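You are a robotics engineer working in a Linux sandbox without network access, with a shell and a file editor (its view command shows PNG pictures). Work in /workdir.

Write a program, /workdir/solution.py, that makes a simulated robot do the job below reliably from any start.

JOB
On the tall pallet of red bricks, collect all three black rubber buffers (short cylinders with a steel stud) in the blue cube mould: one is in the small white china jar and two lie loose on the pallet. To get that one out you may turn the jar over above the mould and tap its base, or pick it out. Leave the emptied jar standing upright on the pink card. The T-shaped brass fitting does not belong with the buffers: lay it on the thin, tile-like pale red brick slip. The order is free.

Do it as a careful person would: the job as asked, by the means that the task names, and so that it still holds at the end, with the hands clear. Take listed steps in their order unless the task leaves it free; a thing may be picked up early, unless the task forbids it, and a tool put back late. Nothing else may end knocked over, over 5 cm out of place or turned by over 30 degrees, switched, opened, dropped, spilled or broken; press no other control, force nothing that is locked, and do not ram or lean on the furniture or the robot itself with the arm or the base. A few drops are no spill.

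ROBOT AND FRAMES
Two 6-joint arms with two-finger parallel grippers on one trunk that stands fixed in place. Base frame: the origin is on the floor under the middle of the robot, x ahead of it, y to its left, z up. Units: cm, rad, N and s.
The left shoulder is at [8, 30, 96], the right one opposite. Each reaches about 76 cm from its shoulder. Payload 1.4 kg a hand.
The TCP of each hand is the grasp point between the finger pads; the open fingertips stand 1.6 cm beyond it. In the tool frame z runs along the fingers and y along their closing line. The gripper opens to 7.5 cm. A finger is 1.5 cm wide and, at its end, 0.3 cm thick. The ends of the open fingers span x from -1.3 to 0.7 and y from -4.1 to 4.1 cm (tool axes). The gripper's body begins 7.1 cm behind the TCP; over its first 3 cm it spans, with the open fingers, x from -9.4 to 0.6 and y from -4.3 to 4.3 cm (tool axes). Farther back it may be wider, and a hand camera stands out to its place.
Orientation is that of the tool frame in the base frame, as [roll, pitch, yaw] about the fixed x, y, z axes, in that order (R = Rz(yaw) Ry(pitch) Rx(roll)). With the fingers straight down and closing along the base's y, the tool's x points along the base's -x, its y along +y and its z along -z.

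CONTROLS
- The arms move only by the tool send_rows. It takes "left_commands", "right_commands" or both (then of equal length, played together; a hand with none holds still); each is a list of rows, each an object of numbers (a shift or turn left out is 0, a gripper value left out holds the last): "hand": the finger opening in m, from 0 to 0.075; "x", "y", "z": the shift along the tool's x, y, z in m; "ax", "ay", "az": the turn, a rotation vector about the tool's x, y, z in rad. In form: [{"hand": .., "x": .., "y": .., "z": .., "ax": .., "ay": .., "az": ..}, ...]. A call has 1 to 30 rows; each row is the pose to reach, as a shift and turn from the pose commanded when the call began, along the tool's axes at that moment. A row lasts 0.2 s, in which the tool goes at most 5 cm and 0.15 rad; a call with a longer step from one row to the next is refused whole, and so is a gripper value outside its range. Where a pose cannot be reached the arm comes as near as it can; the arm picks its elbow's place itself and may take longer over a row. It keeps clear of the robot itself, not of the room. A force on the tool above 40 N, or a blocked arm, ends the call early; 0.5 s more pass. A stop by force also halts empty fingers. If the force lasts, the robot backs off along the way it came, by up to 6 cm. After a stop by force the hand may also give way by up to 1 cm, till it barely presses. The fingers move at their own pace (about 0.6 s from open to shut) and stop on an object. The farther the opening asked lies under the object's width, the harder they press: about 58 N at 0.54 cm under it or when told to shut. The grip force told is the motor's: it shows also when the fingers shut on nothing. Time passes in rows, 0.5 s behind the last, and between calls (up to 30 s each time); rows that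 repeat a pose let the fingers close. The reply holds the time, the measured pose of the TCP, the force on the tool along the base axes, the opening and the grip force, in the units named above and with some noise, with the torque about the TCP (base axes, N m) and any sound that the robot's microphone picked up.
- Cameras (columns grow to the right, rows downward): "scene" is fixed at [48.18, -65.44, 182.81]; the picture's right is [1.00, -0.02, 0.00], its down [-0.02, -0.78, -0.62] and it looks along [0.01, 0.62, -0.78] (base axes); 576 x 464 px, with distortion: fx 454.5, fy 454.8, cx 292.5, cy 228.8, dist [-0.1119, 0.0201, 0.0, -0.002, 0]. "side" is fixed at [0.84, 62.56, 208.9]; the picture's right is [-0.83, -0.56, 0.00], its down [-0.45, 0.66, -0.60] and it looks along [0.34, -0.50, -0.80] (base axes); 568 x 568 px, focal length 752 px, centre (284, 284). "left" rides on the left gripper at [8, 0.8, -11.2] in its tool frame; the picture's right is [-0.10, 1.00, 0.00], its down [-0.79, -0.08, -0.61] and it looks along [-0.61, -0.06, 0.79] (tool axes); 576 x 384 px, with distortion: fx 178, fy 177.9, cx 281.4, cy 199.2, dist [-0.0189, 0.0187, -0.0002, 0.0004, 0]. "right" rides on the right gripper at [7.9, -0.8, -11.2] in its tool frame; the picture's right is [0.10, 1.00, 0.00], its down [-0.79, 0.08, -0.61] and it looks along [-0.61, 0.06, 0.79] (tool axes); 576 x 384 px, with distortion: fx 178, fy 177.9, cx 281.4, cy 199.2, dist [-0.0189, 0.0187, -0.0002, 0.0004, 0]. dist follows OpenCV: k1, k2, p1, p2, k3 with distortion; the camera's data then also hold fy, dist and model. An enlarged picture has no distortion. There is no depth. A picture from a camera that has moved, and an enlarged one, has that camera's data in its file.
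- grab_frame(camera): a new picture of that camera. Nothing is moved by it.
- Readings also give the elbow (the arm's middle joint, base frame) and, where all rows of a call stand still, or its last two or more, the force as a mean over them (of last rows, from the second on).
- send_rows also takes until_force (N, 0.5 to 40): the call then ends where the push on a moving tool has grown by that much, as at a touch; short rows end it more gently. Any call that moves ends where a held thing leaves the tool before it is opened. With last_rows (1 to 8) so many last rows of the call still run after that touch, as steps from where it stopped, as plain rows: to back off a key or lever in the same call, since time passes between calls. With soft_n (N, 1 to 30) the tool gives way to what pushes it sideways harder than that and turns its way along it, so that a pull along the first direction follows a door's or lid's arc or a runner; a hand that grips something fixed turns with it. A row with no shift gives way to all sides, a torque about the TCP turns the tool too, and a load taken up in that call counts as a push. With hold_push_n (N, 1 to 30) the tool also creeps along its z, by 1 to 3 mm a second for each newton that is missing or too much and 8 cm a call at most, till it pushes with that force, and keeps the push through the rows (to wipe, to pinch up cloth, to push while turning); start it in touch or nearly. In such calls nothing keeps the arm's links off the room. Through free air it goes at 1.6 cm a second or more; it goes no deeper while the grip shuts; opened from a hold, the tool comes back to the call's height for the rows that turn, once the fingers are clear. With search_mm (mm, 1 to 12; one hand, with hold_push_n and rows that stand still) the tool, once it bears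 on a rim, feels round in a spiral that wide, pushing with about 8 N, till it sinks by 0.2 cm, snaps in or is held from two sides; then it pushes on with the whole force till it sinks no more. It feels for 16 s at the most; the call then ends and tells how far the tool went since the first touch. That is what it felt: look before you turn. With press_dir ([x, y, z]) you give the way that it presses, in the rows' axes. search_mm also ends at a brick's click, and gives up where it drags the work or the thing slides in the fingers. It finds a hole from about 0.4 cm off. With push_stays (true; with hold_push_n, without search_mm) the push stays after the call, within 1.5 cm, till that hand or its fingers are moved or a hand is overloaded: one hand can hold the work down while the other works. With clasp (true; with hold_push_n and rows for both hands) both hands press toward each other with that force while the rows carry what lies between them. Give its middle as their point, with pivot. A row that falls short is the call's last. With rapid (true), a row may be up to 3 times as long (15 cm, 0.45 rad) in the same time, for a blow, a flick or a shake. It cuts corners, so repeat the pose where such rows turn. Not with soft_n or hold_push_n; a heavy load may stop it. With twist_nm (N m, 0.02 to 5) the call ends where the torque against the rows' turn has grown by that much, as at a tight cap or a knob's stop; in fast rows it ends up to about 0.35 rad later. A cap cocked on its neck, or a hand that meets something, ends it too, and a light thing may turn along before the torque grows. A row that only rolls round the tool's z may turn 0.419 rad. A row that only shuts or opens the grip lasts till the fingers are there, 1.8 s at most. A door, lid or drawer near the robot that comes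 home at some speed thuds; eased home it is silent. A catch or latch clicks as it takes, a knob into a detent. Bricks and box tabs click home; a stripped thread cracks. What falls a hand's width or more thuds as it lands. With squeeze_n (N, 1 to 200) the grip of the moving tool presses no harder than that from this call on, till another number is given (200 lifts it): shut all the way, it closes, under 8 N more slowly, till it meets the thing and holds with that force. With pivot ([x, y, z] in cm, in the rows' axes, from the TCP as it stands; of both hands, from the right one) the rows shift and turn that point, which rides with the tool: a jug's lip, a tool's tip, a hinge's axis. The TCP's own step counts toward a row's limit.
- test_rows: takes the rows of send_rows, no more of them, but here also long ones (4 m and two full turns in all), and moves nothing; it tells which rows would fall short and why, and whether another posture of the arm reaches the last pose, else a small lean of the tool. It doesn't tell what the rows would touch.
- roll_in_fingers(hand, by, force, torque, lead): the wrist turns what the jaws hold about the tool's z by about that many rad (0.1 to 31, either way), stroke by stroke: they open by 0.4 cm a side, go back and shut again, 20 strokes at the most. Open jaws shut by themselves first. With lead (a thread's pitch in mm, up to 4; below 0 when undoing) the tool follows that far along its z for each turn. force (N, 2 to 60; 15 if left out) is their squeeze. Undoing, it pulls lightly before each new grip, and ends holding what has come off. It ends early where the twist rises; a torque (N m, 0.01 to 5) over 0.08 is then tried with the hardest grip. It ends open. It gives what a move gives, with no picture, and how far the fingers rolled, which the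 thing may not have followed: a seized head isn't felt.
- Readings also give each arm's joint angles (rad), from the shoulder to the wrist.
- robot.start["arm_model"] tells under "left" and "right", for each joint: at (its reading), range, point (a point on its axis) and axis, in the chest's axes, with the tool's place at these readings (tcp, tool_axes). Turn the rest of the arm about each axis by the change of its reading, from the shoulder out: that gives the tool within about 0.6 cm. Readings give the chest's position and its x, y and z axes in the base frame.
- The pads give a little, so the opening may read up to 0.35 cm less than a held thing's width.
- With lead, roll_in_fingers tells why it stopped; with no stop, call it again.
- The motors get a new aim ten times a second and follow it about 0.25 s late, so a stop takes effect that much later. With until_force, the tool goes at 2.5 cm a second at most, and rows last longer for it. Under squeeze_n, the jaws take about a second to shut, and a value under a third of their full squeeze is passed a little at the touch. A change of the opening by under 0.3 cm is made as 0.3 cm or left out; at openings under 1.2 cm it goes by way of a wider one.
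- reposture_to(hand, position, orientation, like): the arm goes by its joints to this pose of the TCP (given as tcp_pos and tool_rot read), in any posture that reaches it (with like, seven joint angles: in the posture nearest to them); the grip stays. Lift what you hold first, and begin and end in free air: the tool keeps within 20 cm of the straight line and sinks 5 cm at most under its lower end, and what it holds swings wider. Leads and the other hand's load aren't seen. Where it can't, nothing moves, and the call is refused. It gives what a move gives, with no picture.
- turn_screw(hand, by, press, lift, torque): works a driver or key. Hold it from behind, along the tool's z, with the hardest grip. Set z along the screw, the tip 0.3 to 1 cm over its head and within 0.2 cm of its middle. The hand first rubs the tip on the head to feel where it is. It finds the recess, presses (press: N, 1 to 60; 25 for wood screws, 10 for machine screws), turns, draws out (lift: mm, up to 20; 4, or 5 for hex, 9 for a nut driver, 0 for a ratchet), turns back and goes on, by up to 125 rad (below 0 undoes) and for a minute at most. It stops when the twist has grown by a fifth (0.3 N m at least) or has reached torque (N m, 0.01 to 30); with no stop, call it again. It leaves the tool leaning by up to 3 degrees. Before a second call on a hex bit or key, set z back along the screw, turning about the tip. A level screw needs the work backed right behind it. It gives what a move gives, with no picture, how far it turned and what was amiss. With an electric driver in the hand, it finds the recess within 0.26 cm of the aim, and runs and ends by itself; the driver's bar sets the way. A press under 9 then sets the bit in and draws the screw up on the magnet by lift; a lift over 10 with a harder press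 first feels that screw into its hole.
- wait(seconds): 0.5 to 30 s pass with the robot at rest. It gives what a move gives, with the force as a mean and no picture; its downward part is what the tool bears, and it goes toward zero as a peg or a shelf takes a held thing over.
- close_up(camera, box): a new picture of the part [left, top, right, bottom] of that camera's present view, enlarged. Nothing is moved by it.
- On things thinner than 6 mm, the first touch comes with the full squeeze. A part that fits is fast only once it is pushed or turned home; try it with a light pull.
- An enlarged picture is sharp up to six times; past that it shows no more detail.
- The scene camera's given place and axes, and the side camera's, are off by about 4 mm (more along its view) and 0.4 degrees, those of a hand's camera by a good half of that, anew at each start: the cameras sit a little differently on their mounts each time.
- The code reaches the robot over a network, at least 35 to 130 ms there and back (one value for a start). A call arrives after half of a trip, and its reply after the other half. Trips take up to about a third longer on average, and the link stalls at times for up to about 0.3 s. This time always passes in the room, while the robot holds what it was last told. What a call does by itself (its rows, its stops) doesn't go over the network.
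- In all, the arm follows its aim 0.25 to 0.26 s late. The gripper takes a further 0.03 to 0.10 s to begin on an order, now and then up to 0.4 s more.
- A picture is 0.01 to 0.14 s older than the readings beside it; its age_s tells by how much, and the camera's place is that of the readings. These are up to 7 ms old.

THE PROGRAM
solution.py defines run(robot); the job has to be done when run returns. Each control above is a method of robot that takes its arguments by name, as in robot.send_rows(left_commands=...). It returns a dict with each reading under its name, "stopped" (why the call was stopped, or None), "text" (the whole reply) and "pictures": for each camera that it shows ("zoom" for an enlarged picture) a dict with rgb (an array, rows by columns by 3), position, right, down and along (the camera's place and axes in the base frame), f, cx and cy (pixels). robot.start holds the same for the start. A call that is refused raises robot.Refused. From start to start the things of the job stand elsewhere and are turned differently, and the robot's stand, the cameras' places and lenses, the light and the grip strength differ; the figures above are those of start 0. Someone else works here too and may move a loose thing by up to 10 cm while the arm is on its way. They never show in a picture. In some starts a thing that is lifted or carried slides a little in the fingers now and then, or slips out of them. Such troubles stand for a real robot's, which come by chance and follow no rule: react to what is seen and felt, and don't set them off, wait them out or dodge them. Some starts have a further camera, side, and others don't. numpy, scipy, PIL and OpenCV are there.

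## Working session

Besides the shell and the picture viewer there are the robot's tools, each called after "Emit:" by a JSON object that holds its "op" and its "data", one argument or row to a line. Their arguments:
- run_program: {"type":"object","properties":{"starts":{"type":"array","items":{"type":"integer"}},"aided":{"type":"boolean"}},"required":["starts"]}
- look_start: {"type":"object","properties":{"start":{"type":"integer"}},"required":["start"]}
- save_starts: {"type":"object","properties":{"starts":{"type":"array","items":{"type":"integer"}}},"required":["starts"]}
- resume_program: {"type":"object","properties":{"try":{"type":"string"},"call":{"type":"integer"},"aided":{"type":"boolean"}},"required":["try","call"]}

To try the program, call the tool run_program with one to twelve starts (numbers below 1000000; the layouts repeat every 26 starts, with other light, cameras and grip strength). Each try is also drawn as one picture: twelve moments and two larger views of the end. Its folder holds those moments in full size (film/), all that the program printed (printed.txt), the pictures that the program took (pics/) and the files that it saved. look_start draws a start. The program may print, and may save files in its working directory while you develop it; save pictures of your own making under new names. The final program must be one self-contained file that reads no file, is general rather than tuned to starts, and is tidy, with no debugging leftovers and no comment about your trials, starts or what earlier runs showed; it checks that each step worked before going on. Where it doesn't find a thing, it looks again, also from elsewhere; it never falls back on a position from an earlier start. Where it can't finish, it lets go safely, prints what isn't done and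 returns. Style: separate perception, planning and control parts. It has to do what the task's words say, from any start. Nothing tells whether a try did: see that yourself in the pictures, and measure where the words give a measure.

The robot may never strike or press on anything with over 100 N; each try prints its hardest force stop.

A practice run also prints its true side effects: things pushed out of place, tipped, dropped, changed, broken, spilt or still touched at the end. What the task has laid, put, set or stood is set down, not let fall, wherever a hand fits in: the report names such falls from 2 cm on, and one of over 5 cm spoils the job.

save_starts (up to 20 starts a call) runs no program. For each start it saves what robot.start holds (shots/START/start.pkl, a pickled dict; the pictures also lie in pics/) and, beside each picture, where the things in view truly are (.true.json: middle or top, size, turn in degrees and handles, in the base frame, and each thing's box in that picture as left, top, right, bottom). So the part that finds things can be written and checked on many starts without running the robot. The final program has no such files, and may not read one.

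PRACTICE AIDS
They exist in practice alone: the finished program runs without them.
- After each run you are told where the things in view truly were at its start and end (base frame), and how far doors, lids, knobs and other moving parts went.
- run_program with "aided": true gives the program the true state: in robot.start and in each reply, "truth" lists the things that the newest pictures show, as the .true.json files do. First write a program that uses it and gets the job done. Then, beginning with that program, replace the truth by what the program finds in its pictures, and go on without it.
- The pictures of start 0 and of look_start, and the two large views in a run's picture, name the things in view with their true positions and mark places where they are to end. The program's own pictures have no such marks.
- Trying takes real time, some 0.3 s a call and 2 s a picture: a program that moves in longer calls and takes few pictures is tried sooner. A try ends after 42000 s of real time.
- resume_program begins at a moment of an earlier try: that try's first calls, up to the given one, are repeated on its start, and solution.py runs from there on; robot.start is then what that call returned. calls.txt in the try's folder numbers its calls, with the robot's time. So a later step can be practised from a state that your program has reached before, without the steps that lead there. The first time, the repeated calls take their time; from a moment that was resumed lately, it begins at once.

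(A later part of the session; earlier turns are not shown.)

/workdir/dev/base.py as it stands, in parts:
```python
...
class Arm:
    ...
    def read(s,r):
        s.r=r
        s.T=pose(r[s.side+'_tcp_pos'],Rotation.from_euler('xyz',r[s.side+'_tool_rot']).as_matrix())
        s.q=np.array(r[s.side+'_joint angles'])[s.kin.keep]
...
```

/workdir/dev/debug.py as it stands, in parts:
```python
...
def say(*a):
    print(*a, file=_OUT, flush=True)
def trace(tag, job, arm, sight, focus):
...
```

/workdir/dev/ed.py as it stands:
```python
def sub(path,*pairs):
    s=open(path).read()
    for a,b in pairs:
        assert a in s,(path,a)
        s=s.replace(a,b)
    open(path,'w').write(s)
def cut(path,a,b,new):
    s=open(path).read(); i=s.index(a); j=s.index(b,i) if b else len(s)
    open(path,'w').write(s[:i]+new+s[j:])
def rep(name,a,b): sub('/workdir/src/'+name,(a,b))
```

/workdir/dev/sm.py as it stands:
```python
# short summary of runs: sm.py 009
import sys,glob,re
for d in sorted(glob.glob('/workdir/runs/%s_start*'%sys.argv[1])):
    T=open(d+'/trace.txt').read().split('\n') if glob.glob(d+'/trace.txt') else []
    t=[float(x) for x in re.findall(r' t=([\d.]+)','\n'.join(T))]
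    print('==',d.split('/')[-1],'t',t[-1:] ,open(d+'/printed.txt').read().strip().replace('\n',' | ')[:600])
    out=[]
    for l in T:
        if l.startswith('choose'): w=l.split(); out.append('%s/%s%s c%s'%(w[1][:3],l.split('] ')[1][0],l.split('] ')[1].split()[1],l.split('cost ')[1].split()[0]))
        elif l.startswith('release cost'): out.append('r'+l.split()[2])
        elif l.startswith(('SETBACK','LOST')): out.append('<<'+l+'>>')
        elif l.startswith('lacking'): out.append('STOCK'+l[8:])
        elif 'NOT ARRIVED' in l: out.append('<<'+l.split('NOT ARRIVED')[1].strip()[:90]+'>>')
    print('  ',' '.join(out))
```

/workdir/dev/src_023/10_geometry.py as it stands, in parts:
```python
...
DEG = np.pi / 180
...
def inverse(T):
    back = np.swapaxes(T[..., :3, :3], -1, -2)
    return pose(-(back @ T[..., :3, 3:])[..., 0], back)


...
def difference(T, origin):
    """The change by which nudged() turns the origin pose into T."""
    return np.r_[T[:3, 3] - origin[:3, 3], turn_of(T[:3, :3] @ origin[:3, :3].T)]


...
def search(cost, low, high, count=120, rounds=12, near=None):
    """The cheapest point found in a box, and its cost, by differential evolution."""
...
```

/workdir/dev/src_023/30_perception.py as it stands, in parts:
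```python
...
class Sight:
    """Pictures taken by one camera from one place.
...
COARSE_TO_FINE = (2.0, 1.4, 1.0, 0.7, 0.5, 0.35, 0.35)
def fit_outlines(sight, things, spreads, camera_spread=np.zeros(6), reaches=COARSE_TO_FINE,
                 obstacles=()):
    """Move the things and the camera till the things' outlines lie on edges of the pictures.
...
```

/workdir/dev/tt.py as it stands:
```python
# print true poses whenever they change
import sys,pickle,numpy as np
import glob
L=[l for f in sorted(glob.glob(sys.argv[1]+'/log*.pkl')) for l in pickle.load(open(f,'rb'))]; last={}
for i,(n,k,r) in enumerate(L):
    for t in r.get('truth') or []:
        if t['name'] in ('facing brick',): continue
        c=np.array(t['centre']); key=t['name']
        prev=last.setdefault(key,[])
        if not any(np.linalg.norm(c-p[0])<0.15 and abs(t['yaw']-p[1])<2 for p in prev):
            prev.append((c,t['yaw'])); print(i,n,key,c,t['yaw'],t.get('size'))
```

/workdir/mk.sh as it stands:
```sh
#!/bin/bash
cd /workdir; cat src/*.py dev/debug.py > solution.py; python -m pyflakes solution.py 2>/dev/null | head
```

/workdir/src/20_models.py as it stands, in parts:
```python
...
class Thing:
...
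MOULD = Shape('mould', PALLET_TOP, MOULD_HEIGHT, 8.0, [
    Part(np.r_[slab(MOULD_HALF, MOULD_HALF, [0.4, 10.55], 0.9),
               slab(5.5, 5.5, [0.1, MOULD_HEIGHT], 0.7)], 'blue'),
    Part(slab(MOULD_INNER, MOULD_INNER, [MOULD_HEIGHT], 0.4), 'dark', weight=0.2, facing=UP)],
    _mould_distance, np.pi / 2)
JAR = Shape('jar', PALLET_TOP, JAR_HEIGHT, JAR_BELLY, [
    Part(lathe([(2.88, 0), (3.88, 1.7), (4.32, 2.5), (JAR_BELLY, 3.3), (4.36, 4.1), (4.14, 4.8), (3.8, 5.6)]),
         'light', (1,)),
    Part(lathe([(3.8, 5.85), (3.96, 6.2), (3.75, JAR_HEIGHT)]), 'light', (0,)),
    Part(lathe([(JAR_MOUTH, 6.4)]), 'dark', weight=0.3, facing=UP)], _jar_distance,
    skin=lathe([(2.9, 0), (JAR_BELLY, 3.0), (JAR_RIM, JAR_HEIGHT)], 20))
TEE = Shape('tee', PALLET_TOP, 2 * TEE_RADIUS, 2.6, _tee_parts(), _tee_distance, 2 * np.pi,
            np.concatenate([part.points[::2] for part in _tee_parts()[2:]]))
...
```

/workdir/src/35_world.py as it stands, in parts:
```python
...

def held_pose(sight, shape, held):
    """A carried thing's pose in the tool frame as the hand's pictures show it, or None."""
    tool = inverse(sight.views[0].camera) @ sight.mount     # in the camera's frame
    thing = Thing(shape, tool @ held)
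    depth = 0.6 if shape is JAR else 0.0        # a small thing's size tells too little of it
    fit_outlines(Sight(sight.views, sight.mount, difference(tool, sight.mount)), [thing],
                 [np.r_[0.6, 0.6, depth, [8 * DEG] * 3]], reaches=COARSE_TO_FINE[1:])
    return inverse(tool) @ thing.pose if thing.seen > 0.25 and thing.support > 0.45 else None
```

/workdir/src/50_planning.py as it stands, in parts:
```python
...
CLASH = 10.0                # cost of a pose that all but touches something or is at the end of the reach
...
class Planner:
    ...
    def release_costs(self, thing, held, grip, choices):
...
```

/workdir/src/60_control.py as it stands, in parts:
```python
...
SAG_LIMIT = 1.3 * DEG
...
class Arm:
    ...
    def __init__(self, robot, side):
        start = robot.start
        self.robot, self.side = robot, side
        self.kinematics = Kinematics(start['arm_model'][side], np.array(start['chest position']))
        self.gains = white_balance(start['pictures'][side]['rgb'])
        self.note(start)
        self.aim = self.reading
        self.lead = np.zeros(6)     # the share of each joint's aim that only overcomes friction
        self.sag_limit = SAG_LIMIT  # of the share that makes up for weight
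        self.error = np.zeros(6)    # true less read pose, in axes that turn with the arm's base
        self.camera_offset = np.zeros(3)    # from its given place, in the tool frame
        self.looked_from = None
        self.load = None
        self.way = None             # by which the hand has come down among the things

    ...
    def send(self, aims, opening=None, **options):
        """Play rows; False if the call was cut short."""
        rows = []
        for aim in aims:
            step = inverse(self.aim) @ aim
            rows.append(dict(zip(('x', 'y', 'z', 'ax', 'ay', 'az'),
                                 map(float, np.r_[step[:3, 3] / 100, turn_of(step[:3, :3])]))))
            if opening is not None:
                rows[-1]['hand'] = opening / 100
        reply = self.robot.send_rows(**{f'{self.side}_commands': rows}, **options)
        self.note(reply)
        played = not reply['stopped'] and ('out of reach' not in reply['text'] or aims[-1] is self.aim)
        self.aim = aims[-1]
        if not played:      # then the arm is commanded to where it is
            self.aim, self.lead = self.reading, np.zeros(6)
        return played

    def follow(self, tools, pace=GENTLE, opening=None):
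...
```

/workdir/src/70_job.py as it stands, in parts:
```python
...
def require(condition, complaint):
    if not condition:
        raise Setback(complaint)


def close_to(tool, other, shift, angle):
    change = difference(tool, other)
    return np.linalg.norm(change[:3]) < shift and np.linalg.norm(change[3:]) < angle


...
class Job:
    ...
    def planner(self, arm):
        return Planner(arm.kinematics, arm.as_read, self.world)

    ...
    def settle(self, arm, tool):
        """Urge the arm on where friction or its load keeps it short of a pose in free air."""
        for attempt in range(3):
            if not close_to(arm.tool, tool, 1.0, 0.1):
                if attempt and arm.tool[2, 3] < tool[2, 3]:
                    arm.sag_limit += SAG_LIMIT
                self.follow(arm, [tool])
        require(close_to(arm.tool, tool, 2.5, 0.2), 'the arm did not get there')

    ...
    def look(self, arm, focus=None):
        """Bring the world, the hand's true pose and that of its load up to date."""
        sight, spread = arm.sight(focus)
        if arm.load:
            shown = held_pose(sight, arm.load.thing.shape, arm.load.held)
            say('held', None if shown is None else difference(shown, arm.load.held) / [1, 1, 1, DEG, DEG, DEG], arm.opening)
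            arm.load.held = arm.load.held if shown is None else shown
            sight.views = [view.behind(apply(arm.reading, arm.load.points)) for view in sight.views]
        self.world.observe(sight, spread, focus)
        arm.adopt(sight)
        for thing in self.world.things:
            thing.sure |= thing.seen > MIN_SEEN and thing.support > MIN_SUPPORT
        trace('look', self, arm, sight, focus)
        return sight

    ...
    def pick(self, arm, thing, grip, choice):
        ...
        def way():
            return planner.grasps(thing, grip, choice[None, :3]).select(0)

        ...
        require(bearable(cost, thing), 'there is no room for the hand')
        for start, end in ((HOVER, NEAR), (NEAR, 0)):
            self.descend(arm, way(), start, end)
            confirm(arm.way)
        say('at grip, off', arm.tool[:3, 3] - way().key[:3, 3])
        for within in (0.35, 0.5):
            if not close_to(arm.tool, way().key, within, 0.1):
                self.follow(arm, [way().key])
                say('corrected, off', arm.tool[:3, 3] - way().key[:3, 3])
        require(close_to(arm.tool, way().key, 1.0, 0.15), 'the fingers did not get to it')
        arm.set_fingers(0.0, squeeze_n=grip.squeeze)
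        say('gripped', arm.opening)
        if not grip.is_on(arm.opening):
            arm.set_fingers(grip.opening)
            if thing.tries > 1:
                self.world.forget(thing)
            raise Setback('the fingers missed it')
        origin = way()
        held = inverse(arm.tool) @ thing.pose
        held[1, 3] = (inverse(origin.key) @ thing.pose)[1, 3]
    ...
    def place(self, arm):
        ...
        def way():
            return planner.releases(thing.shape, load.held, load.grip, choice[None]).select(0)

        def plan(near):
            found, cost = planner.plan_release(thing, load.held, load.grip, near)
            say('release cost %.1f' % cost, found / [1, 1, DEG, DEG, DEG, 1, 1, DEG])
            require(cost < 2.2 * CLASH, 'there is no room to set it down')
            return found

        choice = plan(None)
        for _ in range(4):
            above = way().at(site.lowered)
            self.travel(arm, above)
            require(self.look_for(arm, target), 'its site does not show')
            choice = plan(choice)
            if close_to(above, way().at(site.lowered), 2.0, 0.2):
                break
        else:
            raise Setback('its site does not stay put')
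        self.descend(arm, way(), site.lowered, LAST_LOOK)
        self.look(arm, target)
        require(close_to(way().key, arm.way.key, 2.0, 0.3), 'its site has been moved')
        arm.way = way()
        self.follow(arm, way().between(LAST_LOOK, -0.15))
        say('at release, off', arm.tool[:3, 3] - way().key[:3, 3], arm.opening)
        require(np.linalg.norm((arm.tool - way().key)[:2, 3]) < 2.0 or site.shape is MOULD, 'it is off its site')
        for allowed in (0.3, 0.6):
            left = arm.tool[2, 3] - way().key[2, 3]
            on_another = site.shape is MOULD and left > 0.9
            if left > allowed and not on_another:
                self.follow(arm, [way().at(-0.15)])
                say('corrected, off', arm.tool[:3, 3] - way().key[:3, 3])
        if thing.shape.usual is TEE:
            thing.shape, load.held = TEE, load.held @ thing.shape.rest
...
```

```bash
cd /workdir && cat > /tmp/e.py <<'EOF'
exec(open('/workdir/dev/ed.py').read())
cut('/workdir/src/35_world.py','def held_pose(',None,'''def held_pose(sight, shape, held):
    """A carried thing's pose in the tool frame: the known one, unless the hand's pictures show that it has slid."""
    tool = inverse(sight.views[0].camera) @ sight.mount     # in the camera's frame
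    sight = Sight(sight.views, sight.mount, difference(tool, sight.mount))
    known, slid = Thing(shape, tool @ held), Thing(shape, tool @ held)
    depth = 0.6 if shape is JAR else 0.0        # a small thing's size tells too little of it
    fit_outlines(sight, [known], [np.r_[0.15, 0.15, np.zeros(4)]], reaches=(0.35, 0.35))
    fit_outlines(sight, [slid], [np.r_[0.6, 0.6, depth, [8 * DEG] * 3]], reaches=COARSE_TO_FINE[1:])
    plain = shape is JAR or known.support < min(0.45, slid.support - 0.2)       # the jar hardly ever hangs as taken
    return inverse(tool) @ slid.pose if plain and slid.seen > 0.25 and slid.support > 0.45 else held


''')
rep('70_job.py','''            shown = held_pose(sight, arm.load.thing.shape, arm.load.held)
            say('held', None if shown is None else difference(shown, arm.load.held) / [1, 1, 1, DEG, DEG, DEG], arm.opening)
            arm.load.held = arm.load.held if shown is None else shown
''','''            say('held', difference(held_pose(sight, arm.load.thing.shape, arm.load.held), arm.load.held) / [1, 1, 1, DEG, DEG, DEG], arm.opening)
            arm.load.held = held_pose(sight, arm.load.thing.shape, arm.load.held)
''')
EOF
python /tmp/e.py; tail -20 src/35_world.py; grep -n "out of reach" -r runs/027*/calls.txt | head; ls runs/ | tail -8; ls runs/027_start150
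```

```text
        outside, inside = (sum(view.sample('bright', view.project(apply(tool, points + gap * outward
                                                                        - shifts[:, None]))[0]) for gap in gaps)
                           for gaps in ((0.05, 0.15), (-0.05, -0.15)))
        return 0.3 * (shifts ** 2).sum(1) - np.sqrt(np.maximum(outside - inside, 0)).mean(1)

    return search(cost, [-1.3] * 3, [1.3] * 3, count=400, rounds=20)[0]


def held_pose(sight, shape, held):
    """A carried thing's pose in the tool frame: the known one, unless the hand's pictures show that it has slid."""
    tool = inverse(sight.views[0].camera) @ sight.mount     # in the camera's frame
    sight = Sight(sight.views, sight.mount, difference(tool, sight.mount))
    known, slid = Thing(shape, tool @ held), Thing(shape, tool @ held)
    depth = 0.6 if shape is JAR else 0.0        # a small thing's size tells too little of it
    fit_outlines(sight, [known], [np.r_[0.15, 0.15, np.zeros(4)]], reaches=(0.35, 0.35))
    fit_outlines(sight, [slid], [np.r_[0.6, 0.6, depth, [8 * DEG] * 3]], reaches=COARSE_TO_FINE[1:])
    plain = shape is JAR or known.support < min(0.45, slid.support - 0.2)       # the jar hardly ever hangs as taken
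    return inverse(tool) @ slid.pose if plain and slid.seen > 0.25 and slid.support > 0.45 else held


026_start152
026_start153
026_start154
026_start155
027_start134
027_start137
027_start150
027_start154
calls.txt
film
film.png
log00.pkl
log01.pkl
log02.pkl
pics
printed.txt
solution.py
t001_overview.jpg
t002_overview.jpg
t003_look.jpg
t004_survey.jpg
t005_look.jpg
t006_survey.jpg
t007_look.jpg
t008_look.jpg
t009_look.jpg
t010_look.jpg
t011_look.jpg
t012_look.jpg
t013_look.jpg
t014_look.jpg
t015_look.jpg
t016_look.jpg
t017_look.jpg
t018_look.jpg
t019_look.jpg
t020_look.jpg
t021_look.jpg
t022_look.jpg
t023_look.jpg
t024_look.jpg
t025_look.jpg
t026_look.jpg
t027_look.jpg
t028_look.jpg
t029_look.jpg
t030_look.jpg
t031_look.jpg
t032_look.jpg
t033_look.jpg
t034_look.jpg
t035_look.jpg
t036_look.jpg
t037_look.jpg
t038_look.jpg
t039_look.jpg
t040_look.jpg
t041_look.jpg
t042_look.jpg
trace.txt
```

```bash
cd /workdir && tail -60 runs/027_start150/trace.txt | cut -c1-220; tail -40 runs/027_start150/calls.txt | cut -c1-200
```

```text
#36 look l tcp [ 57.5   1.3 114.8] err [ 0.3  0.5 -1.4  0.3  2.8  0.4] *sli:0.8/0.97 thi:0.6/0.46 [ 62.15  -1.05 105.7 ]
release cost 1.6 [  1.49   0.01 -12.59  25.21  16.46   0.01   0.48   0.78]
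   send 123 t=346.5 rows 7 l aim-read [ 0.3   0.04  0.19 -0.13 -0.61 -0.13] F [-11.5, 7.1, -8.9] w 1.93 53.7   
      miss [ 0.08 -0.02  0.3  -0.16 -0.62  0.09]
held [  0.09  -0.14   0.06  10.23  28.66 -15.34] 1.93
#37 look l tcp [ 57.7   1.5 112.3] err [ 0.2  0.3 -1.3  0.3  2.9  0. ] *sli:1.0/0.93 thi:0.5/0.50 [ 62.22  -0.99 105.7 ]
SETBACK place its site has been moved
   send 126 t=349.5 rows 10 l aim-read [-0.28  0.1   1.22 -0.81 -1.71 -0.07] F [8.2, -4.0, 5.6] w 1.93 54.6   
      miss [-0.07  0.05 -0.32  0.59  0.78  0.19]
release cost 0.3 [ 0.61 -0.14 -3.49 -1.16 -6.13  0.    0.7   0.26]
   send 127 t=353.6 rows 2 l aim-read [ 0.48 -0.32 -0.27 -0.25 -0.    0.14] F [3.0, -2.9, 4.9] w 1.93 54.3   
      miss [-0.2   0.31  0.04 -0.28 -0.22 -0.22]
held [  0.6    0.82   0.52 -13.83  16.73 -16.68] 1.93
#38 look l tcp [ 55.8   3.1 114.5] err [ 0.2  0.4 -1.2  0.4  2.8 -0.1] *sli:1.0/0.95 thi:0.6/0.65 [ 62.19  -1.05 105.7 ]
release cost 0.3 [  0.03   0.05  -5.88 -10.69  -6.06   0.     0.68   0.23]
   send 130 t=358.4 rows 11 l aim-read [ 0.47 -0.17 -0.18  0.09 -0.54 -0.14] F [-4.1, 1.8, -2.8] w 1.93 54.2   
      miss [-0.05 -0.1  -0.56  0.47  0.78  0.  ]
held [-0.44  0.86 -0.28 -6.93 -5.98 17.1 ] 1.93
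#39 look l tcp [ 57.4   0.5 111.2] err [ 0.2  0.4 -1.2  0.5  2.9  0.1] *sli:1.0/0.91 thi:0.5/0.50 jar:0.2/0.58 [ 62.27  -1.05 105.7 ]
SETBACK place its site has been moved
   send 133 t=361.8 rows 12 l aim-read [-0.44  0.02  1.17 -0.92 -1.38  0.19] F [5.3, -3.6, 3.3] w 1.93 54.5   
      miss [ 0.28 -0.08  0.    0.13 -0.09  0.07]
release cost 0.1 [ 0.69 -0.28 -3.71 -4.73 -1.26  0.    0.56  0.41]
   send 134 t=365.9 rows 3 l aim-read [ 0.3  -0.12  0.31 -0.68 -0.5   0.16] F [-5.9, 4.6, -5.0] w 1.93 54.0   
      miss [-0.13 -0.01 -0.47  0.23  0.26 -0.08]
held [ -0.    -0.21  -0.02   5.19 -12.14   6.2 ] 1.93
#40 look l tcp [ 55.5   1.3 113.7] err [ 0.2  0.4 -1.3  0.5  2.8  0.1] *sli:1.0/0.95 thi:0.5/0.53 [ 62.24  -1.04 105.7 ]
release cost 0.3 [ 0.89 -0.08 -2.67  6.31  0.09  0.    0.7   0.36]
   send 137 t=369.7 rows 6 l aim-read [ 0.35 -0.19  0.52 -1.06 -0.99  0.12] F [3.9, -2.4, 2.1] w 1.93 53.7   
      miss [ 0.01  0.07  0.35  0.09 -0.27  0.03]
held [ 0.04 -0.62 -0.02  7.25 12.11  0.43] 1.93
#41 look l tcp [ 56.9   0.7 111.9] err [ 0.2  0.4 -1.3  0.5  3.1  0.1] *sli:1.0/0.90 thi:0.5/0.40 [ 62.25  -1.03 105.7 ]
   send 140 t=372.9 rows 11 l aim-read [ 0.6  -0.25 -0.68  0.23 -0.13 -0.13] F [-6.2, 4.1, -0.9] w 1.93 53.8   
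      miss [-0.23  0.14  1.31 -0.81 -1.13  0.17]
at release, off [-0.14  0.09  1.17] 1.93
   send 141 t=374.0 rows 2 l aim-read [ 0.61 -0.31 -2.48  1.3   1.71 -0.38] F [-5.6, 4.0, 4.4] w 1.93 54.0   
      miss [-0.18  0.09  1.2  -0.69 -1.11  0.03]
corrected, off [-0.09  0.04  1.06]
   send 142 t=375.0 rows 2 l aim-read [ 0.53 -0.16 -3.37  1.95  2.72 -0.09] F [-8.0, 3.8, 3.5] w 1.93 53.3   
      miss [-0.2   0.02  1.13 -0.6  -0.94 -0.3 ]
corrected, off [-0.11 -0.03  0.99]
   send 143 t=376.4 rows 2 l aim-read [ 0.61 -0.13 -3.6   2.09  2.93 -0.19] F [1.2, -2.3, 2.5] w 4.54 0.1   left hand out of reach, approached as far as the arm can: row 1 (row 1: the arm can't take that pose from this p
   send 144 t=379.1 rows 10 l aim-read [ 0.06 -0.2   0.79  1.85  2.44 -0.08] F [4.1, -2.5, 1.5] w 4.54 0.0   
      miss [ 0.2  -0.01 -1.52 -1.16 -2.09  0.08]
   send 145 t=380.1 rows 2 l aim-read [ 0.34 -0.38  0.54  1.84  2.63 -0.32] F [-2.1, 1.9, -4.0] w 4.54 0.1   
      miss [-0.03 -0.05 -1.45 -0.95 -1.19  0.14]
   send 146 t=381.4 rows 2 l aim-read [ 0.51 -0.26 -0.03  2.46  3.31 -0.24] F [-9.2, 3.9, -5.3] w 4.54 0.1   
      miss [ 0.25 -0.05 -1.55 -0.51 -0.95 -0.22]
   send 147 t=382.6 rows 3 l aim-read [ 0.33 -0.41  0.13  1.83  3.03 -0.05] F [-3.3, 2.5, -3.6] w 4.54 0.0   
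      miss [ 0.39 -0.27 -2.01  0.21  0.28  0.17]
#42 look l tcp [ 55.    2.4 114.1] err [ 0.2  0.6 -1.2  0.2  3.1  0.4] sli:1.0/0.85 thi:0.6/0.51 *tee:1.0/0.91 [ 60.7   -1.01 107.5 ]
   send 150 t=386.8 rows 16 l aim-read [ 0.1  -0.29  2.4   1.86  3.12  0.07] F [1.4, 1.1, 3.4] w 4.54 0.1   
      miss [-0.38  0.19 -2.55 -2.72  0.26 -0.06]
   send 151 t=388.2 rows 4 l aim-read [ 0.43 -0.2   2.5   2.12  2.95  0.06] F [-1.9, -0.5, -6.3] w 4.54 0.1   
      miss [-0.24 -0.05 -2.56 -1.85  0.67  0.1 ]
   send 152 t=389.7 rows 4 l aim-read [ 0.35 -0.15  2.52  2.28  2.9  -0.32] F [-1.4, 0.3, -2.7] w 4.54 0.1   
      miss [-0.04 -0.25 -2.68 -0.66  2.19 -0.57]
   send 153 t=391.1 rows 4 l aim-read [ 0.39 -0.12  2.48  2.06  2.85 -0.01] F [-2.8, -2.1, -5.8] w 4.54 0.1   
      miss [-0.05  0.13 -2.75 -0.37  3.59  0.21]
SETBACK take_stock the arm did not get there
114 326.8 s close_up
115 328.2 s send_rows
116 331.2 s send_rows
117 339.3 s send_rows
118 339.4 s grab_frame
119 339.6 s close_up
120 342.6 s send_rows
121 342.7 s grab_frame
122 342.8 s close_up
123 346.5 s send_rows
124 346.6 s grab_frame
125 346.8 s close_up
126 349.5 s send_rows
127 353.6 s send_rows
128 353.8 s grab_frame
129 353.9 s close_up
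130 358.4 s send_rows
131 358.5 s grab_frame
132 358.6 s close_up
133 361.8 s send_rows
134 365.9 s send_rows
135 366.1 s grab_frame
136 366.2 s close_up
137 369.7 s send_rows
138 369.9 s grab_frame
139 370.0 s close_up
140 372.9 s send_rows
141 374.0 s send_rows
142 375.0 s send_rows
143 376.4 s send_rows
144 379.1 s send_rows
145 380.1 s send_rows
146 381.4 s send_rows
147 382.6 s send_rows
148 382.7 s grab_frame
149 382.8 s close_up
150 386.8 s send_rows
151 388.2 s send_rows
152 389.7 s send_rows
153 391.1 s send_rows
```

```bash
cd /workdir && cat > /tmp/e.py <<'EOF'
exec(open('/workdir/dev/ed.py').read())
rep('60_control.py','''        self.sag_limit = SAG_LIMIT  # of the share that makes up for weight
''','''        self.sag_limit = SAG_LIMIT  # of the share that makes up for weight
        self.astray = False         # whether a call has fallen short, so that the aim is only guessed
''')
rep('60_control.py','''        played = not reply['stopped'] and ('out of reach' not in reply['text'] or aims[-1] is self.aim)
        self.aim = aims[-1]
        if not played:      # then the arm is commanded to where it is
            self.aim, self.lead = self.reading, np.zeros(6)
        return played
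''','''        short = 'out of reach' in reply['text']
        played = not reply['stopped'] and (not short or aims[-1] is self.aim)
        self.aim = aims[-1]
        if not played:
            self.reckon_afresh()
        self.astray |= short
        return played

    def reckon_afresh(self):
        """Take the arm to be commanded to where it is."""
        self.aim, self.lead, self.astray = self.reading, np.zeros(6), False
''')
rep('70_job.py','''                if attempt and arm.tool[2, 3] < tool[2, 3]:
                    arm.sag_limit += SAG_LIMIT
''','''                if arm.astray:
                    arm.reckon_afresh()
                elif attempt and arm.tool[2, 3] < tool[2, 3]:
                    arm.sag_limit += SAG_LIMIT
''')
rep('70_job.py','''            require(cost < 2.2 * CLASH, 'there is no room to set it down')
            return found

        choice = plan(None)
''','''            require(cost < 2.2 * CLASH, 'there is no room to set it down')
            return found, cost

        choice, planned = plan(None)
''')
rep('70_job.py','''            choice = plan(choice)
''','''            choice, planned = plan(choice)
''')
rep('70_job.py','''        require(close_to(way().key, arm.way.key, 2.0, 0.3), 'its site has been moved')
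''','''        require(close_to(way().key, arm.way.key, 2.0, 0.3), 'its site has been moved')
        say('last cost %.1f planned %.1f' % (planner.release_costs(thing, load.held, load.grip, choice[None])[0], planned))
        require(planner.release_costs(thing, load.held, load.grip, choice[None])[0] < planned + CLASH,
                'the way down has got too tight')
''')
rep('70_job.py','''                say('corrected, off', arm.tool[:3, 3] - way().key[:3, 3])
        if thing.shape.usual is TEE:
''','''                say('corrected, off', arm.tool[:3, 3] - way().key[:3, 3])
        require(arm.tool[2, 3] - way().key[2, 3] < 1.5 or site.shape is MOULD, 'it does not come down')
        if thing.shape.usual is TEE:
''')
EOF
python /tmp/e.py; grep -n "def send\|def follow\|def _send\|_follow" -A12 dev/debug.py | head -60; grep -h "corrected, off\|at release" runs/02[0-7]*/trace.txt | wc -l
```

```text
33:def _send2(self, aims, opening=None, **o):
34-    ok = _send(self, aims, opening, **o)
35-    r = _ROBOT[0].last
36-    extra = [l for l in r['text'].split('\n') if not l.startswith(('clock', 'left_', 'right_', 'chest', 'left joints', 'right joints', 'truth'))]
37-    say('   send %d t=%.1f rows %d' % (_ROBOT[0].n, r['clock'], len(aims)), self.side[0], 'aim-read', difference(aims[-1], self.reading) / [1, 1, 1, DEG, DEG, DEG], 'F', r[self.side + '_force'], 'w', self.opening, r[self.side + '_finger_force'], '' if ok else 'NOT ARRIVED', r['stopped'] or '', ' | '.join(extra)[:300])
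38-    return ok
39-Arm.send = _send2
40:_follow = Arm.follow
41:def _follow2(self, tools, *a, **k):
42:    ok = _follow(self, tools, *a, **k)
43-    say('      miss', difference(self.tool, tools[-1]) / [1, 1, 1, DEG, DEG, DEG])
44-    return ok
45:Arm.follow = _follow2
46-class _Spy:
47-    def __init__(s, robot): s.robot = robot; s.n = 0; s.start = robot.start; s.Refused = robot.Refused
48-    def __getattr__(s, name):
49-        def call(**k):
50-            r = getattr(s.robot, name)(**k); s.n += 1; s.last = r
51-            _LOG.append((name, k, r))
52-            return r
53-        return call
54-_run = run
55-def run(robot):
56-    _ROBOT[0] = _Spy(robot); _LOG.append(('start', {}, robot.start))
57-    try: _run(_ROBOT[0])
238
```

```bash
cd /workdir && python - <<'EOF'
import glob,re
import numpy as np
# final height offsets at release for jar/tee over the runs
out=[]
for f in sorted(glob.glob('runs/02[0-7]*/trace.txt')):
    cur=None;last=None
    for l in open(f):
        if l.startswith('choose'): 
            if last: out.append(last)
            cur=l.split()[1]; last=None
        if l.startswith('at release') or (l.startswith('corrected') and last):
            v=[float(x) for x in re.search(r'\[(.*?)\]',l).group(1).split()]
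            last=(f.split('/')[1],cur,v[2])
    if last: out.append(last)
for k in set(o[1] for o in out):
    z=sorted([(o[2],o[0]) for o in out if o[1]==k])
    print(k,len(z),z[:2],z[-5:])
EOF
./mk.sh
```

```text
tee 36 [(-0.21, '021_start139'), (-0.14, '026_start154')] [(0.24, '026_start151'), (0.28, '026_start155'), (0.9, '026_start153'), (0.99, '027_start150'), (1.27, '021_start135')]
jar 34 [(-0.12, '026_start131'), (-0.05, '026_start153')] [(0.14, '021_start135'), (0.14, '021_start146'), (0.16, '026_start150'), (0.22, '026_start151'), (1.28, '026_start154')]
buffer 104 [(-0.78, '021_start138'), (-0.43, '027_start150')] [(0.22, '020_start22'), (0.24, '021_start100'), (0.24, '021_start136'), (0.29, '021_start144'), (0.37, '026_start155')]
buffer1 2 [(0.22, '025_start8'), (0.28, '025_start147')] [(0.22, '025_start8'), (0.28, '025_start147')]
```

Emit:
{"op": "run_program", "data": {
  "starts": [150,153,156,157,158,159],
  "aided": true
}}

```text
start 150: the program ran to its end; ended at 369 s after 141 calls; force stops 0; side effects: none; picture: runs/028_start150/film.png
truly, at the start (base frame, cm): rubber buffer middle [42.4, -10.1, 97.7], turned 91.0 degrees; empty cube mould middle [41.6, 4.9, 99.9], turned 91.0 degrees; rubber buffer middle [38.3, 25.2, 96.9], turned -131.0 degrees; rubber buffer middle [47.1, 22.8, 96.9], turned 180.0 degrees; sugar bowl middle [42.4, -10.1, 97.7], turned 91.0 degrees; index card middle [41.2, -26.4, 94.6], turned 80.0 degrees; brass tee middle [42.9, 14.8, 95.5], turned 41.0 degrees; brick slip middle [62.2, -1.2, 106.6], turned 153.0 degrees; facing brick middle [61.5, 14.4, 100.0], turned -179.0 degrees; facing brick middle [61.3, 7.7, 100.0], turned -179.0 degrees; facing brick middle [62.6, -45.1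, 100.1], turned -179.0 degrees; facing brick middle [62.2, -38.4, 100.1], turned -179.0 degrees; facing brick middle [62.7, -51.6, 100.1], turned -179.0 degrees; facing brick middle [62.4, -31.9, 100.1], turned -179.0 degrees; facing brick middle [62.9, -58.3, 100.1], turned -179.0 degrees; facing brick middle [61.8, 1.2, 100.1], turned -179.0 degrees
truly, at the end (base frame, cm): rubber buffer middle [42.9, 7.5, 97.7], turned 138.0 degrees; empty cube mould middle [41.6, 4.9, 99.9], turned 91.0 degrees; rubber buffer middle [44.1, 2.6, 97.7], turned -120.0 degrees; rubber buffer middle [39.3, 3.4, 97.7], turned -175.0 degrees; sugar bowl middle [41.1, -26.4, 98.0], turned 62.0 degrees; index card middle [41.2, -26.4, 94.6], turned 80.0 degrees; brass tee middle [61.0, -0.5, 108.5], turned 63.0 degrees; brick slip middle [62.2, -1.2, 106.6], turned 153.0 degrees; facing brick middle [62.4, -31.9, 100.1], turned -179.0 degrees; facing brick middle [62.2, -38.4, 100.1], turned -179.0 degrees; facing brick middle [62.1, -18.2, 108.5], turned -177.0 degrees; facing brick middle [62.0, -25.2, 100.0], turned -179.0 degrees; facing brick middle [62.6, -45.1, 100.1], turned -179.0 degrees; facing brick middle [61.8, -18.7, 100.1], turned -179.0 degrees; facing brick middle [62.7, -51.6, 100.1], turned -179.0 degrees; facing brick middle [61.5, 14.4, 100.0], turned -179.0 degrees
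Done.

start 153: the program ran to its end; ended at 352 s after 131 calls; force stops 0; side effects: none; picture: runs/028_start153/film.png
truly, at the start (base frame, cm): rubber buffer middle [52.1, -14.5, 97.7], turned 89.0 degrees; empty cube mould middle [51.9, 0.5, 99.9], turned 89.0 degrees; rubber buffer middle [55.3, 25.0, 96.9], turned -111.0 degrees; rubber buffer middle [69.3, 24.6, 96.9], turned 138.0 degrees; sugar bowl middle [52.1, -14.5, 97.7], turned 89.0 degrees; index card middle [50.7, -30.3, 94.6], turned 131.0 degrees; brass tee middle [48.4, 16.4, 95.5], turned -163.0 degrees; brick slip middle [72.3, -6.4, 106.6], turned 151.0 degrees; facing brick middle [71.0, -30.5, 100.0], turned 179.0 degrees; facing brick middle [71.1, -24.0, 100.1], turned 179.0 degrees; facing brick middle [71.2, -37.1, 100.1], turned 179.0 degrees; facing brick middle [70.7, -43.7, 100.1], turned 179.0 degrees; facing brick middle [71.5, -17.3, 100.1], turned 179.0 degrees
truly, at the end (base frame, cm): rubber buffer middle [54.8, 2.9, 97.7], turned 72.0 degrees; empty cube mould middle [51.9, 0.5, 99.9], turned 89.0 degrees; rubber buffer middle [54.5, -2.2, 97.7], turned -143.0 degrees; rubber buffer middle [49.3, 0.6, 97.3], turned 84.0 degrees; sugar bowl middle [50.6, -30.3, 98.0], turned 63.0 degrees; index card middle [50.7, -30.3, 94.6], turned 131.0 degrees; brass tee middle [70.2, -6.1, 108.5], turned -168.0 degrees; brick slip middle [72.3, -6.4, 106.6], turned 151.0 degrees; facing brick middle [71.4, -23.4, 108.5], turned -179.0 degrees; facing brick middle [71.0, -30.5, 100.0], turned 179.0 degrees; facing brick middle [71.2, -37.1, 100.1], turned 179.0 degrees; facing brick middle [70.7, -43.7, 100.1], turned 179.0 degrees; facing brick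 middle [71.1, -24.0, 100.1], turned 179.0 degrees
Done.

start 156: the program ran to its end; ended at 343 s after 133 calls; force stops 0; side effects: none; picture: runs/028_start156/film.png
truly, at the start (base frame, cm): rubber buffer middle [51.8, -15.0, 97.7], turned 89.0 degrees; empty cube mould middle [50.7, -2.2, 99.9], turned -88.0 degrees; rubber buffer middle [50.0, 21.1, 96.9], turned -165.0 degrees; rubber buffer middle [58.2, 23.4, 96.9], turned -40.0 degrees; sugar bowl middle [51.8, -15.0, 97.7], turned 89.0 degrees; index card middle [51.3, -29.7, 94.6], turned 78.0 degrees; brass tee middle [49.7, 12.6, 95.5], turned 179.0 degrees; brick slip middle [72.1, -7.0, 106.6], turned 150.0 degrees; facing brick middle [70.7, -31.0, 100.0], turned 178.0 degrees; facing brick middle [70.8, -24.5, 100.1], turned 178.0 degrees; facing brick middle [70.9, -37.7, 100.1], turned 178.0 degrees; facing brick middle [70.3, -44.2, 100.1], turned 178.0 degrees; facing brick middle [71.2, -17.9, 100.1], turned 179.0 degrees
truly, at the end (base frame, cm): rubber buffer middle [52.9, -0.4, 97.7], turned 75.0 degrees; empty cube mould middle [50.6, -2.2, 99.9], turned -89.0 degrees; rubber buffer middle [53.0, -4.6, 97.7], turned -177.0 degrees; rubber buffer middle [48.0, -3.2, 98.0], turned -84.0 degrees; sugar bowl middle [51.3, -29.6, 98.0], turned 92.0 degrees; index card middle [51.3, -29.7, 94.6], turned 78.0 degrees; brass tee middle [68.9, -6.5, 108.5], turned -148.0 degrees; brick slip middle [72.1, -7.0, 106.6], turned 150.0 degrees; facing brick middle [71.1, -24.0, 108.5], turned -180.0 degrees; facing brick middle [70.7, -31.0, 100.0], turned 178.0 degrees; facing brick middle [70.9, -37.7, 100.1], turned 178.0 degrees; facing brick middle [70.3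, -44.2, 100.1], turned 178.0 degrees; facing brick middle [70.8, -24.5, 100.1], turned 178.0 degrees; facing brick middle [70.4, -50.9, 100.1], turned 178.0 degrees
Done.

start 157: the program ran to its end; ended at 347 s after 137 calls; force stops 0; side effects: none; picture: runs/028_start157/film.png
truly, at the start (base frame, cm): rubber buffer middle [52.1, -16.8, 97.7], turned 86.0 degrees; empty cube mould middle [51.9, -0.6, 99.9], turned -18.0 degrees; rubber buffer middle [59.1, 22.4, 96.9], turned -83.0 degrees; rubber buffer middle [73.0, 19.3, 96.9], turned -92.0 degrees; sugar bowl middle [52.1, -16.8, 97.7], turned 86.0 degrees; index card middle [49.9, -32.0, 94.6], turned 130.0 degrees; brass tee middle [49.9, 11.4, 95.5], turned 166.0 degrees; brick slip middle [72.7, -9.7, 106.6], turned 148.0 degrees; facing brick middle [70.3, -33.7, 100.0], turned 176.0 degrees; facing brick middle [70.7, -27.2, 100.1], turned 176.0 degrees; facing brick middle [70.1, -40.3, 100.1], turned 176.0 degrees; facing brick middle [71.4, -20.5, 100.1], turned 176.0 degrees; facing brick middle [69.4, -46.8, 100.1], turned 176.0 degrees
truly, at the end (base frame, cm): rubber buffer middle [55.2, 1.4, 97.7], turned 123.0 degrees; empty cube mould middle [51.9, -0.6, 99.9], turned -18.0 degrees; rubber buffer middle [53.6, -3.2, 97.7], turned -102.0 degrees; rubber buffer middle [50.7, 3.0, 97.3], turned -108.0 degrees; sugar bowl middle [49.8, -32.0, 98.0], turned 48.0 degrees; index card middle [49.9, -32.0, 94.6], turned 130.0 degrees; brass tee middle [69.3, -9.0, 108.5], turned -159.0 degrees; brick slip middle [72.7, -9.7, 106.6], turned 148.0 degrees; facing brick middle [71.0, -26.6, 108.5], turned 178.0 degrees; facing brick middle [70.3, -33.7, 100.0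], turned 176.0 degrees; facing brick middle [70.1, -40.3, 100.1], turned 176.0 degrees; facing brick middle [70.7, -27.2, 100.1], turned 176.0 degrees; facing brick middle [69.4, -46.8, 100.1], turned 176.0 degrees; facing brick middle [71.4, -20.5, 100.1], turned 176.0 degrees
Done.

start 158: the program ran to its end; ended at 347 s after 137 calls; force stops 0; side effects: none; picture: runs/028_start158/film.png
truly, at the start (base frame, cm): rubber buffer middle [51.1, -14.0, 97.7], turned 91.0 degrees; empty cube mould middle [50.3, 0.9, 99.9], turned 91.0 degrees; rubber buffer middle [49.4, 22.9, 96.9], turned 91.0 degrees; rubber buffer middle [57.6, 20.6, 96.9], turned 91.0 degrees; sugar bowl middle [51.1, -14.0, 97.7], turned 91.0 degrees; index card middle [51.3, -27.0, 94.6], turned 91.0 degrees; brass tee middle [49.9, 13.9, 95.5], turned 91.0 degrees; brick slip middle [70.9, -5.2, 106.6], turned 153.0 degrees; facing brick middle [70.6, -29.3, 100.0], turned -179.0 degrees; facing brick middle [70.4, -22.8, 100.1], turned -179.0 degrees; facing brick middle [71.0, -35.9, 100.1], turned -179.0 degrees; facing brick middle [70.8, -42.5, 100.1], turned -179.0 degrees; facing brick middle [70.6, -16.1, 100.1], turned -179.0 degrees
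truly, at the end (base frame, cm): rubber buffer middle [53.0, 3.9, 97.7], turned 139.0 degrees; empty cube mould middle [50.3, 1.0, 99.9], turned 91.0 degrees; rubber buffer middle [52.7, -1.1, 97.7], turned 82.0 degrees; rubber buffer middle [47.6, 1.3, 97.9], turned 75.0 degrees; sugar bowl middle [51.1, -27.0, 98.0], turned 67.0 degrees; index card middle [51.3, -27.0, 94.6], turned 91.0 degrees; brass tee middle [65.6, -3.0, 108.5], turned 74.0 degrees; brick slip middle [70.9, -5.2, 106.6], turned 153.0 degrees; facing brick middle [70.7, -22.2, 108.5], turned -177.0 degrees; facing brick middle [70.6, -29.3, 100.0], turned -179.0 degrees; facing brick middle [71.0, -35.9, 100.1], turned -179.0 degrees; facing brick middle [70.8, -42.5, 100.1], turned -179.0 degrees; facing brick middle [70.4, -22.8, 100.1], turned -179.0 degrees
Done.

start 159: the program ran to its end; ended at 357 s after 136 calls; force stops 0; side effects: none; picture: runs/028_start159/film.png
truly, at the start (base frame, cm): rubber buffer middle [51.0, -16.0, 97.7], turned 89.0 degrees; empty cube mould middle [50.8, -1.0, 99.9], turned 89.0 degrees; rubber buffer middle [50.6, 21.0, 96.9], turned 89.0 degrees; rubber buffer middle [58.7, 18.4, 96.9], turned 89.0 degrees; sugar bowl middle [51.0, -16.0, 97.7], turned 89.0 degrees; index card middle [50.8, -29.0, 94.6], turned 89.0 degrees; brass tee middle [50.8, 12.0, 95.5], turned 89.0 degrees; brick slip middle [71.2, -7.8, 106.6], turned 151.0 degrees; facing brick middle [70.0, -31.9, 100.0], turned 179.0 degrees; facing brick middle [70.1, -25.4, 100.1], turned 179.0 degrees; facing brick middle [70.2, -38.5, 100.1], turned 179.0 degrees; facing brick middle [70.4, -18.7, 100.1], turned 179.0 degrees; facing brick middle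 [69.7, -45.1, 100.1], turned 179.0 degrees; facing brick middle [70.4, -24.8, 108.5], turned -179.0 degrees
truly, at the end (base frame, cm): rubber buffer middle [53.2, 0.9, 97.7], turned 75.0 degrees; empty cube mould middle [50.7, -1.0, 99.9], turned 89.0 degrees; rubber buffer middle [53.2, -3.7, 97.7], turned 71.0 degrees; rubber buffer middle [48.1, -2.2, 97.8], turned 83.0 degrees; sugar bowl middle [50.7, -29.0, 98.0], turned 62.0 degrees; index card middle [50.8, -29.0, 94.6], turned 89.0 degrees; brass tee middle [65.8, -5.7, 108.5], turned 75.0 degrees; brick slip middle [71.2, -7.8, 106.6], turned 151.0 degrees; facing brick middle [70.4, -24.8, 108.5], turned -179.0 degrees; facing brick middle [70.0, -31.9, 100.0], turned 179.0 degrees; facing brick middle [70.2, -38.5, 100.1], turned 179.0 degrees; facing brick middle [70.1, -25.4, 100.1], turned 179.0 degrees; facing brick middle [69.7, -45.1, 100.1], turned 179.0 degrees; facing brick middle [70.4, -18.7, 100.1], turned 179.0 degrees
Done.
```

```bash
cd /workdir && grep -h "last cost" runs/028*/trace.txt | awk '{printf "%s/%s ", $3,$5}'; echo; python dev/sm.py 028; awk '/^choose jar/{p=1} /^choose buffer/{p=0} p' runs/026_start154/trace.txt | tail -32 | cut -c1-190; python dev/tt.py runs/026_start154 | grep -i -A0 "bowl\|jar" | head -20
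```

```text
3.0/3.0 0.0/0.0 2.4/2.4 0.9/0.9 0.4/0.4 4.1/4.0 0.0/0.0 3.6/3.5 5.2/5.2 1.4/1.4 3.5/3.3 0.0/0.0 4.3/4.2 5.2/5.2 5.2/5.2 3.6/3.3 0.0/0.0 3.0/2.9 5.3/5.3 5.2/4.6 3.9/3.6 0.0/0.0 3.3/3.0 5.1/4.9 2.8/2.8 3.6/3.2 0.1/0.1 4.0/4.0 5.2/5.1 3.4/3.4 
== 028_start150 t [369.1] Done.
   STOCK[] buf/r0 c4.0 r3.1 r3.0 jar/r1 c0.7 r0.0 r0.0 buf/l0 c3.8 r2.5 r2.4 buf/l1 c3.2 r1.8 r1.0 r0.9 tee/l10 c5.8 r0.4 r0.4 STOCK[]
== 028_start153 t [351.8] Done.
   STOCK[] buf/r0 c5.4 r4.5 r4.0 jar/r1 c1.0 r0.0 r0.0 buf/l0 c4.4 r3.6 r3.5 buf/l0 c5.8 r5.2 r5.2 tee/r5 c2.9 r1.5 r1.4 STOCK[]
== 028_start156 t [343.2] Done.
   STOCK[] buf/r0 c5.0 r3.4 r3.3 jar/r0 c1.1 r0.0 r0.0 buf/l0 c4.8 r4.3 r4.2 buf/l0 c5.3 r5.2 r5.2 tee/l5 c3.8 r5.7 r5.2 STOCK[]
== 028_start157 t [346.9] Done.
   STOCK[] buf/r0 c5.4 r3.4 r3.3 jar/r1 c1.0 r0.1 r0.0 buf/l0 c3.5 r3.1 r2.9 buf/l0 c5.7 r5.2 r5.3 tee/l7 c6.2 r5.1 r4.6 STOCK[]
== 028_start158 t [346.6] Done.
   STOCK[] buf/r0 c4.7 r3.6 r3.6 jar/r1 c1.0 r0.0 r0.0 buf/l0 c3.4 r3.1 r3.0 buf/l0 c5.3 r5.0 r4.9 tee/l1 c3.3 r2.8 r2.8 STOCK[]
== 028_start159 t [356.6] Done.
   STOCK[] buf/r0 c4.5 r3.4 r3.2 jar/r1 c1.0 r0.0 r0.1 buf/l0 c4.5 r4.0 r4.0 buf/l0 c5.4 r5.2 r5.1 tee/l1 c3.5 r3.3 r3.4 STOCK[]
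   send 45 t=113.9 rows 1 r aim-read [-0.08 -0.16 -0.9   0.06  0.93 -0.17] F [-3.9, 0.0, 1.2] w 3.03 0.0   
      miss [ 0.03  0.03  0.15  0.05 -0.34 -0.  ]
corrected, off [0.03 0.03 0.15]
   send 46 t=115.9 rows 2 r aim-read [-0.12 -0.24 -0.95 -0.29  1.13 -0.21] F [0.1, -0.2, 1.0] w 0.61 41.0   
gripped 0.61
   send 47 t=117.9 rows 4 r aim-read [ 0.66  0.22  1.56  0.56 -2.96  0.06] F [-7.6, -0.8, -3.5] w 0.58 31.6   
      miss [-0.74 -0.24 -2.05 -1.37  3.73  0.17]
   send 48 t=119.2 rows 3 r aim-read [ 0.56  0.32  3.61  1.85 -5.22  0.14] F [-4.2, -2.3, -4.8] w 0.58 32.2   
      miss [-0.24  0.03 -1.   -0.58  1.68 -0.23]
   send 49 t=120.2 rows 2 r aim-read [-0.06 -0.15 -0.06 -0.18  0.06 -0.05] F [3.6, 1.1, -1.2] w 0.58 32.4   
      miss [ 0.02 -0.02  0.36  0.2  -0.47  0.22]
release cost 0.1 [ 0.05 -0.01 -6.74  0.07  0.06  0.    0.1   0.76]
   send 50 t=125.8 rows 5 r aim-read [ 0.23 -0.3  -1.48 -0.7   0.57 -0.76] F [2.9, 2.3, -0.6] w 0.58 32.3   
      miss [-0.01  0.06  1.    0.76 -0.36 -0.01]
held [ 0.46 -0.71 -0.15  2.77 -1.45 -3.95] 0.58
#16 look r tcp [ 73.2 -23.5 105.2] err [-0.3  0.1  0.7 -1.1 -1.3  0. ] thi:0.4/1.00 *car:0.7/0.97 [ 74.5  -19.77  94.5 ]
release cost 0.3 [  0.21   0.1  -12.93   1.48   0.18   0.     0.1    0.78]
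   send 53 t=129.4 rows 6 r aim-read [ 0.06 -0.04 -1.76 -0.53  0.82 -0.57] F [-6.4, -1.5, -2.8] w 0.58 32.0   
      miss [ 0.08  0.21  0.52 -0.22 -0.43  0.23]
held [-0.02 -0.03 -0.01  0.39 -0.16 -0.27] 0.58
#17 look r tcp [ 73.7 -23.4 104. ] err [-0.4 -0.3  0.7 -1.1 -1.5 -0.1] thi:0.4/0.90 *car:0.7/0.97 [ 74.44 -19.77  94.5 ]
   send 56 t=131.1 rows 4 r aim-read [-0.19 -0.13 -1.87 -0.66  1.36 -0.07] F [-15.1, -1.8, -6.1] w 0.58 32.5   
      miss [ 0.35  0.27  1.43  0.42 -1.65  0.13]
at release, off [0.37 0.27 1.28] 0.58
   send 57 t=133.4 rows 2 r aim-read [ 0.36  0.06 -0.66 -0.03 -1.38 -0.09] F [0.6, 1.2, -0.2] w 2.99 0.1   right hand out of reach, approached as far as the arm can: row 1 (row 1: the arm is
   send 58 t=134.4 rows 9 r aim-read [-1.36 -0.89  4.59  0.91 -6.56 -1.29] F [-3.8, -0.4, 0.0] w 2.99 0.1 NOT ARRIVED  right hand out of reach, approached as far as the arm can: row 1 (row 1
      miss [ 1.11  0.64 -2.94 -0.9   4.71  0.48]
SETBACK place the arm was stopped on its way
   send 59 t=137.3 rows 12 r aim-read [-0.24  0.28  1.13  0.31 -1.12  0.45] F [-5.4, -1.0, -3.4] w 2.99 0.0   
      miss [ 0.21 -0.13 -1.13 -0.09  1.19 -0.66]
   send 60 t=138.3 rows 2 r aim-read [-0.48  0.56  1.98  0.03 -1.98  0.91] F [8.2, 1.4, 0.4] w 2.99 0.0   
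      miss [ 0.14 -0.18 -0.5  -0.09  0.39  0.26]
0 start sugar bowl [66.3 -9.6 97.7] 130.0 [8.9, 8.9, 6.5]
--
59 send_rows sugar bowl [65.7 -9.8 97.7] 147.0 [8.9, 8.9, 6.5]
60 send_rows sugar bowl [ 64.9 -10.4  98. ] 146.0 [8.9, 8.9, 6.5]
61 send_rows sugar bowl [ 65.7 -10.3  99. ] 145.0 [8.9, 8.9, 6.5]
62 send_rows sugar bowl [ 65.9 -10.1 100.4] 146.0 [8.9, 8.9, 6.5]
63 send_rows sugar bowl [ 73.5 -20.1 101.4] 130.0 [8.9, 8.9, 6.5]
67 send_rows sugar bowl [ 74.3 -19.7 100.5] 124.0 [8.9, 8.9, 6.5]
71 send_rows sugar bowl [ 75.  -19.3  99.2] 124.0 [8.9, 8.9, 6.5]
72 send_rows sugar bowl [ 74.4 -19.4  98. ] 124.0 [8.9, 8.9, 6.5]
```

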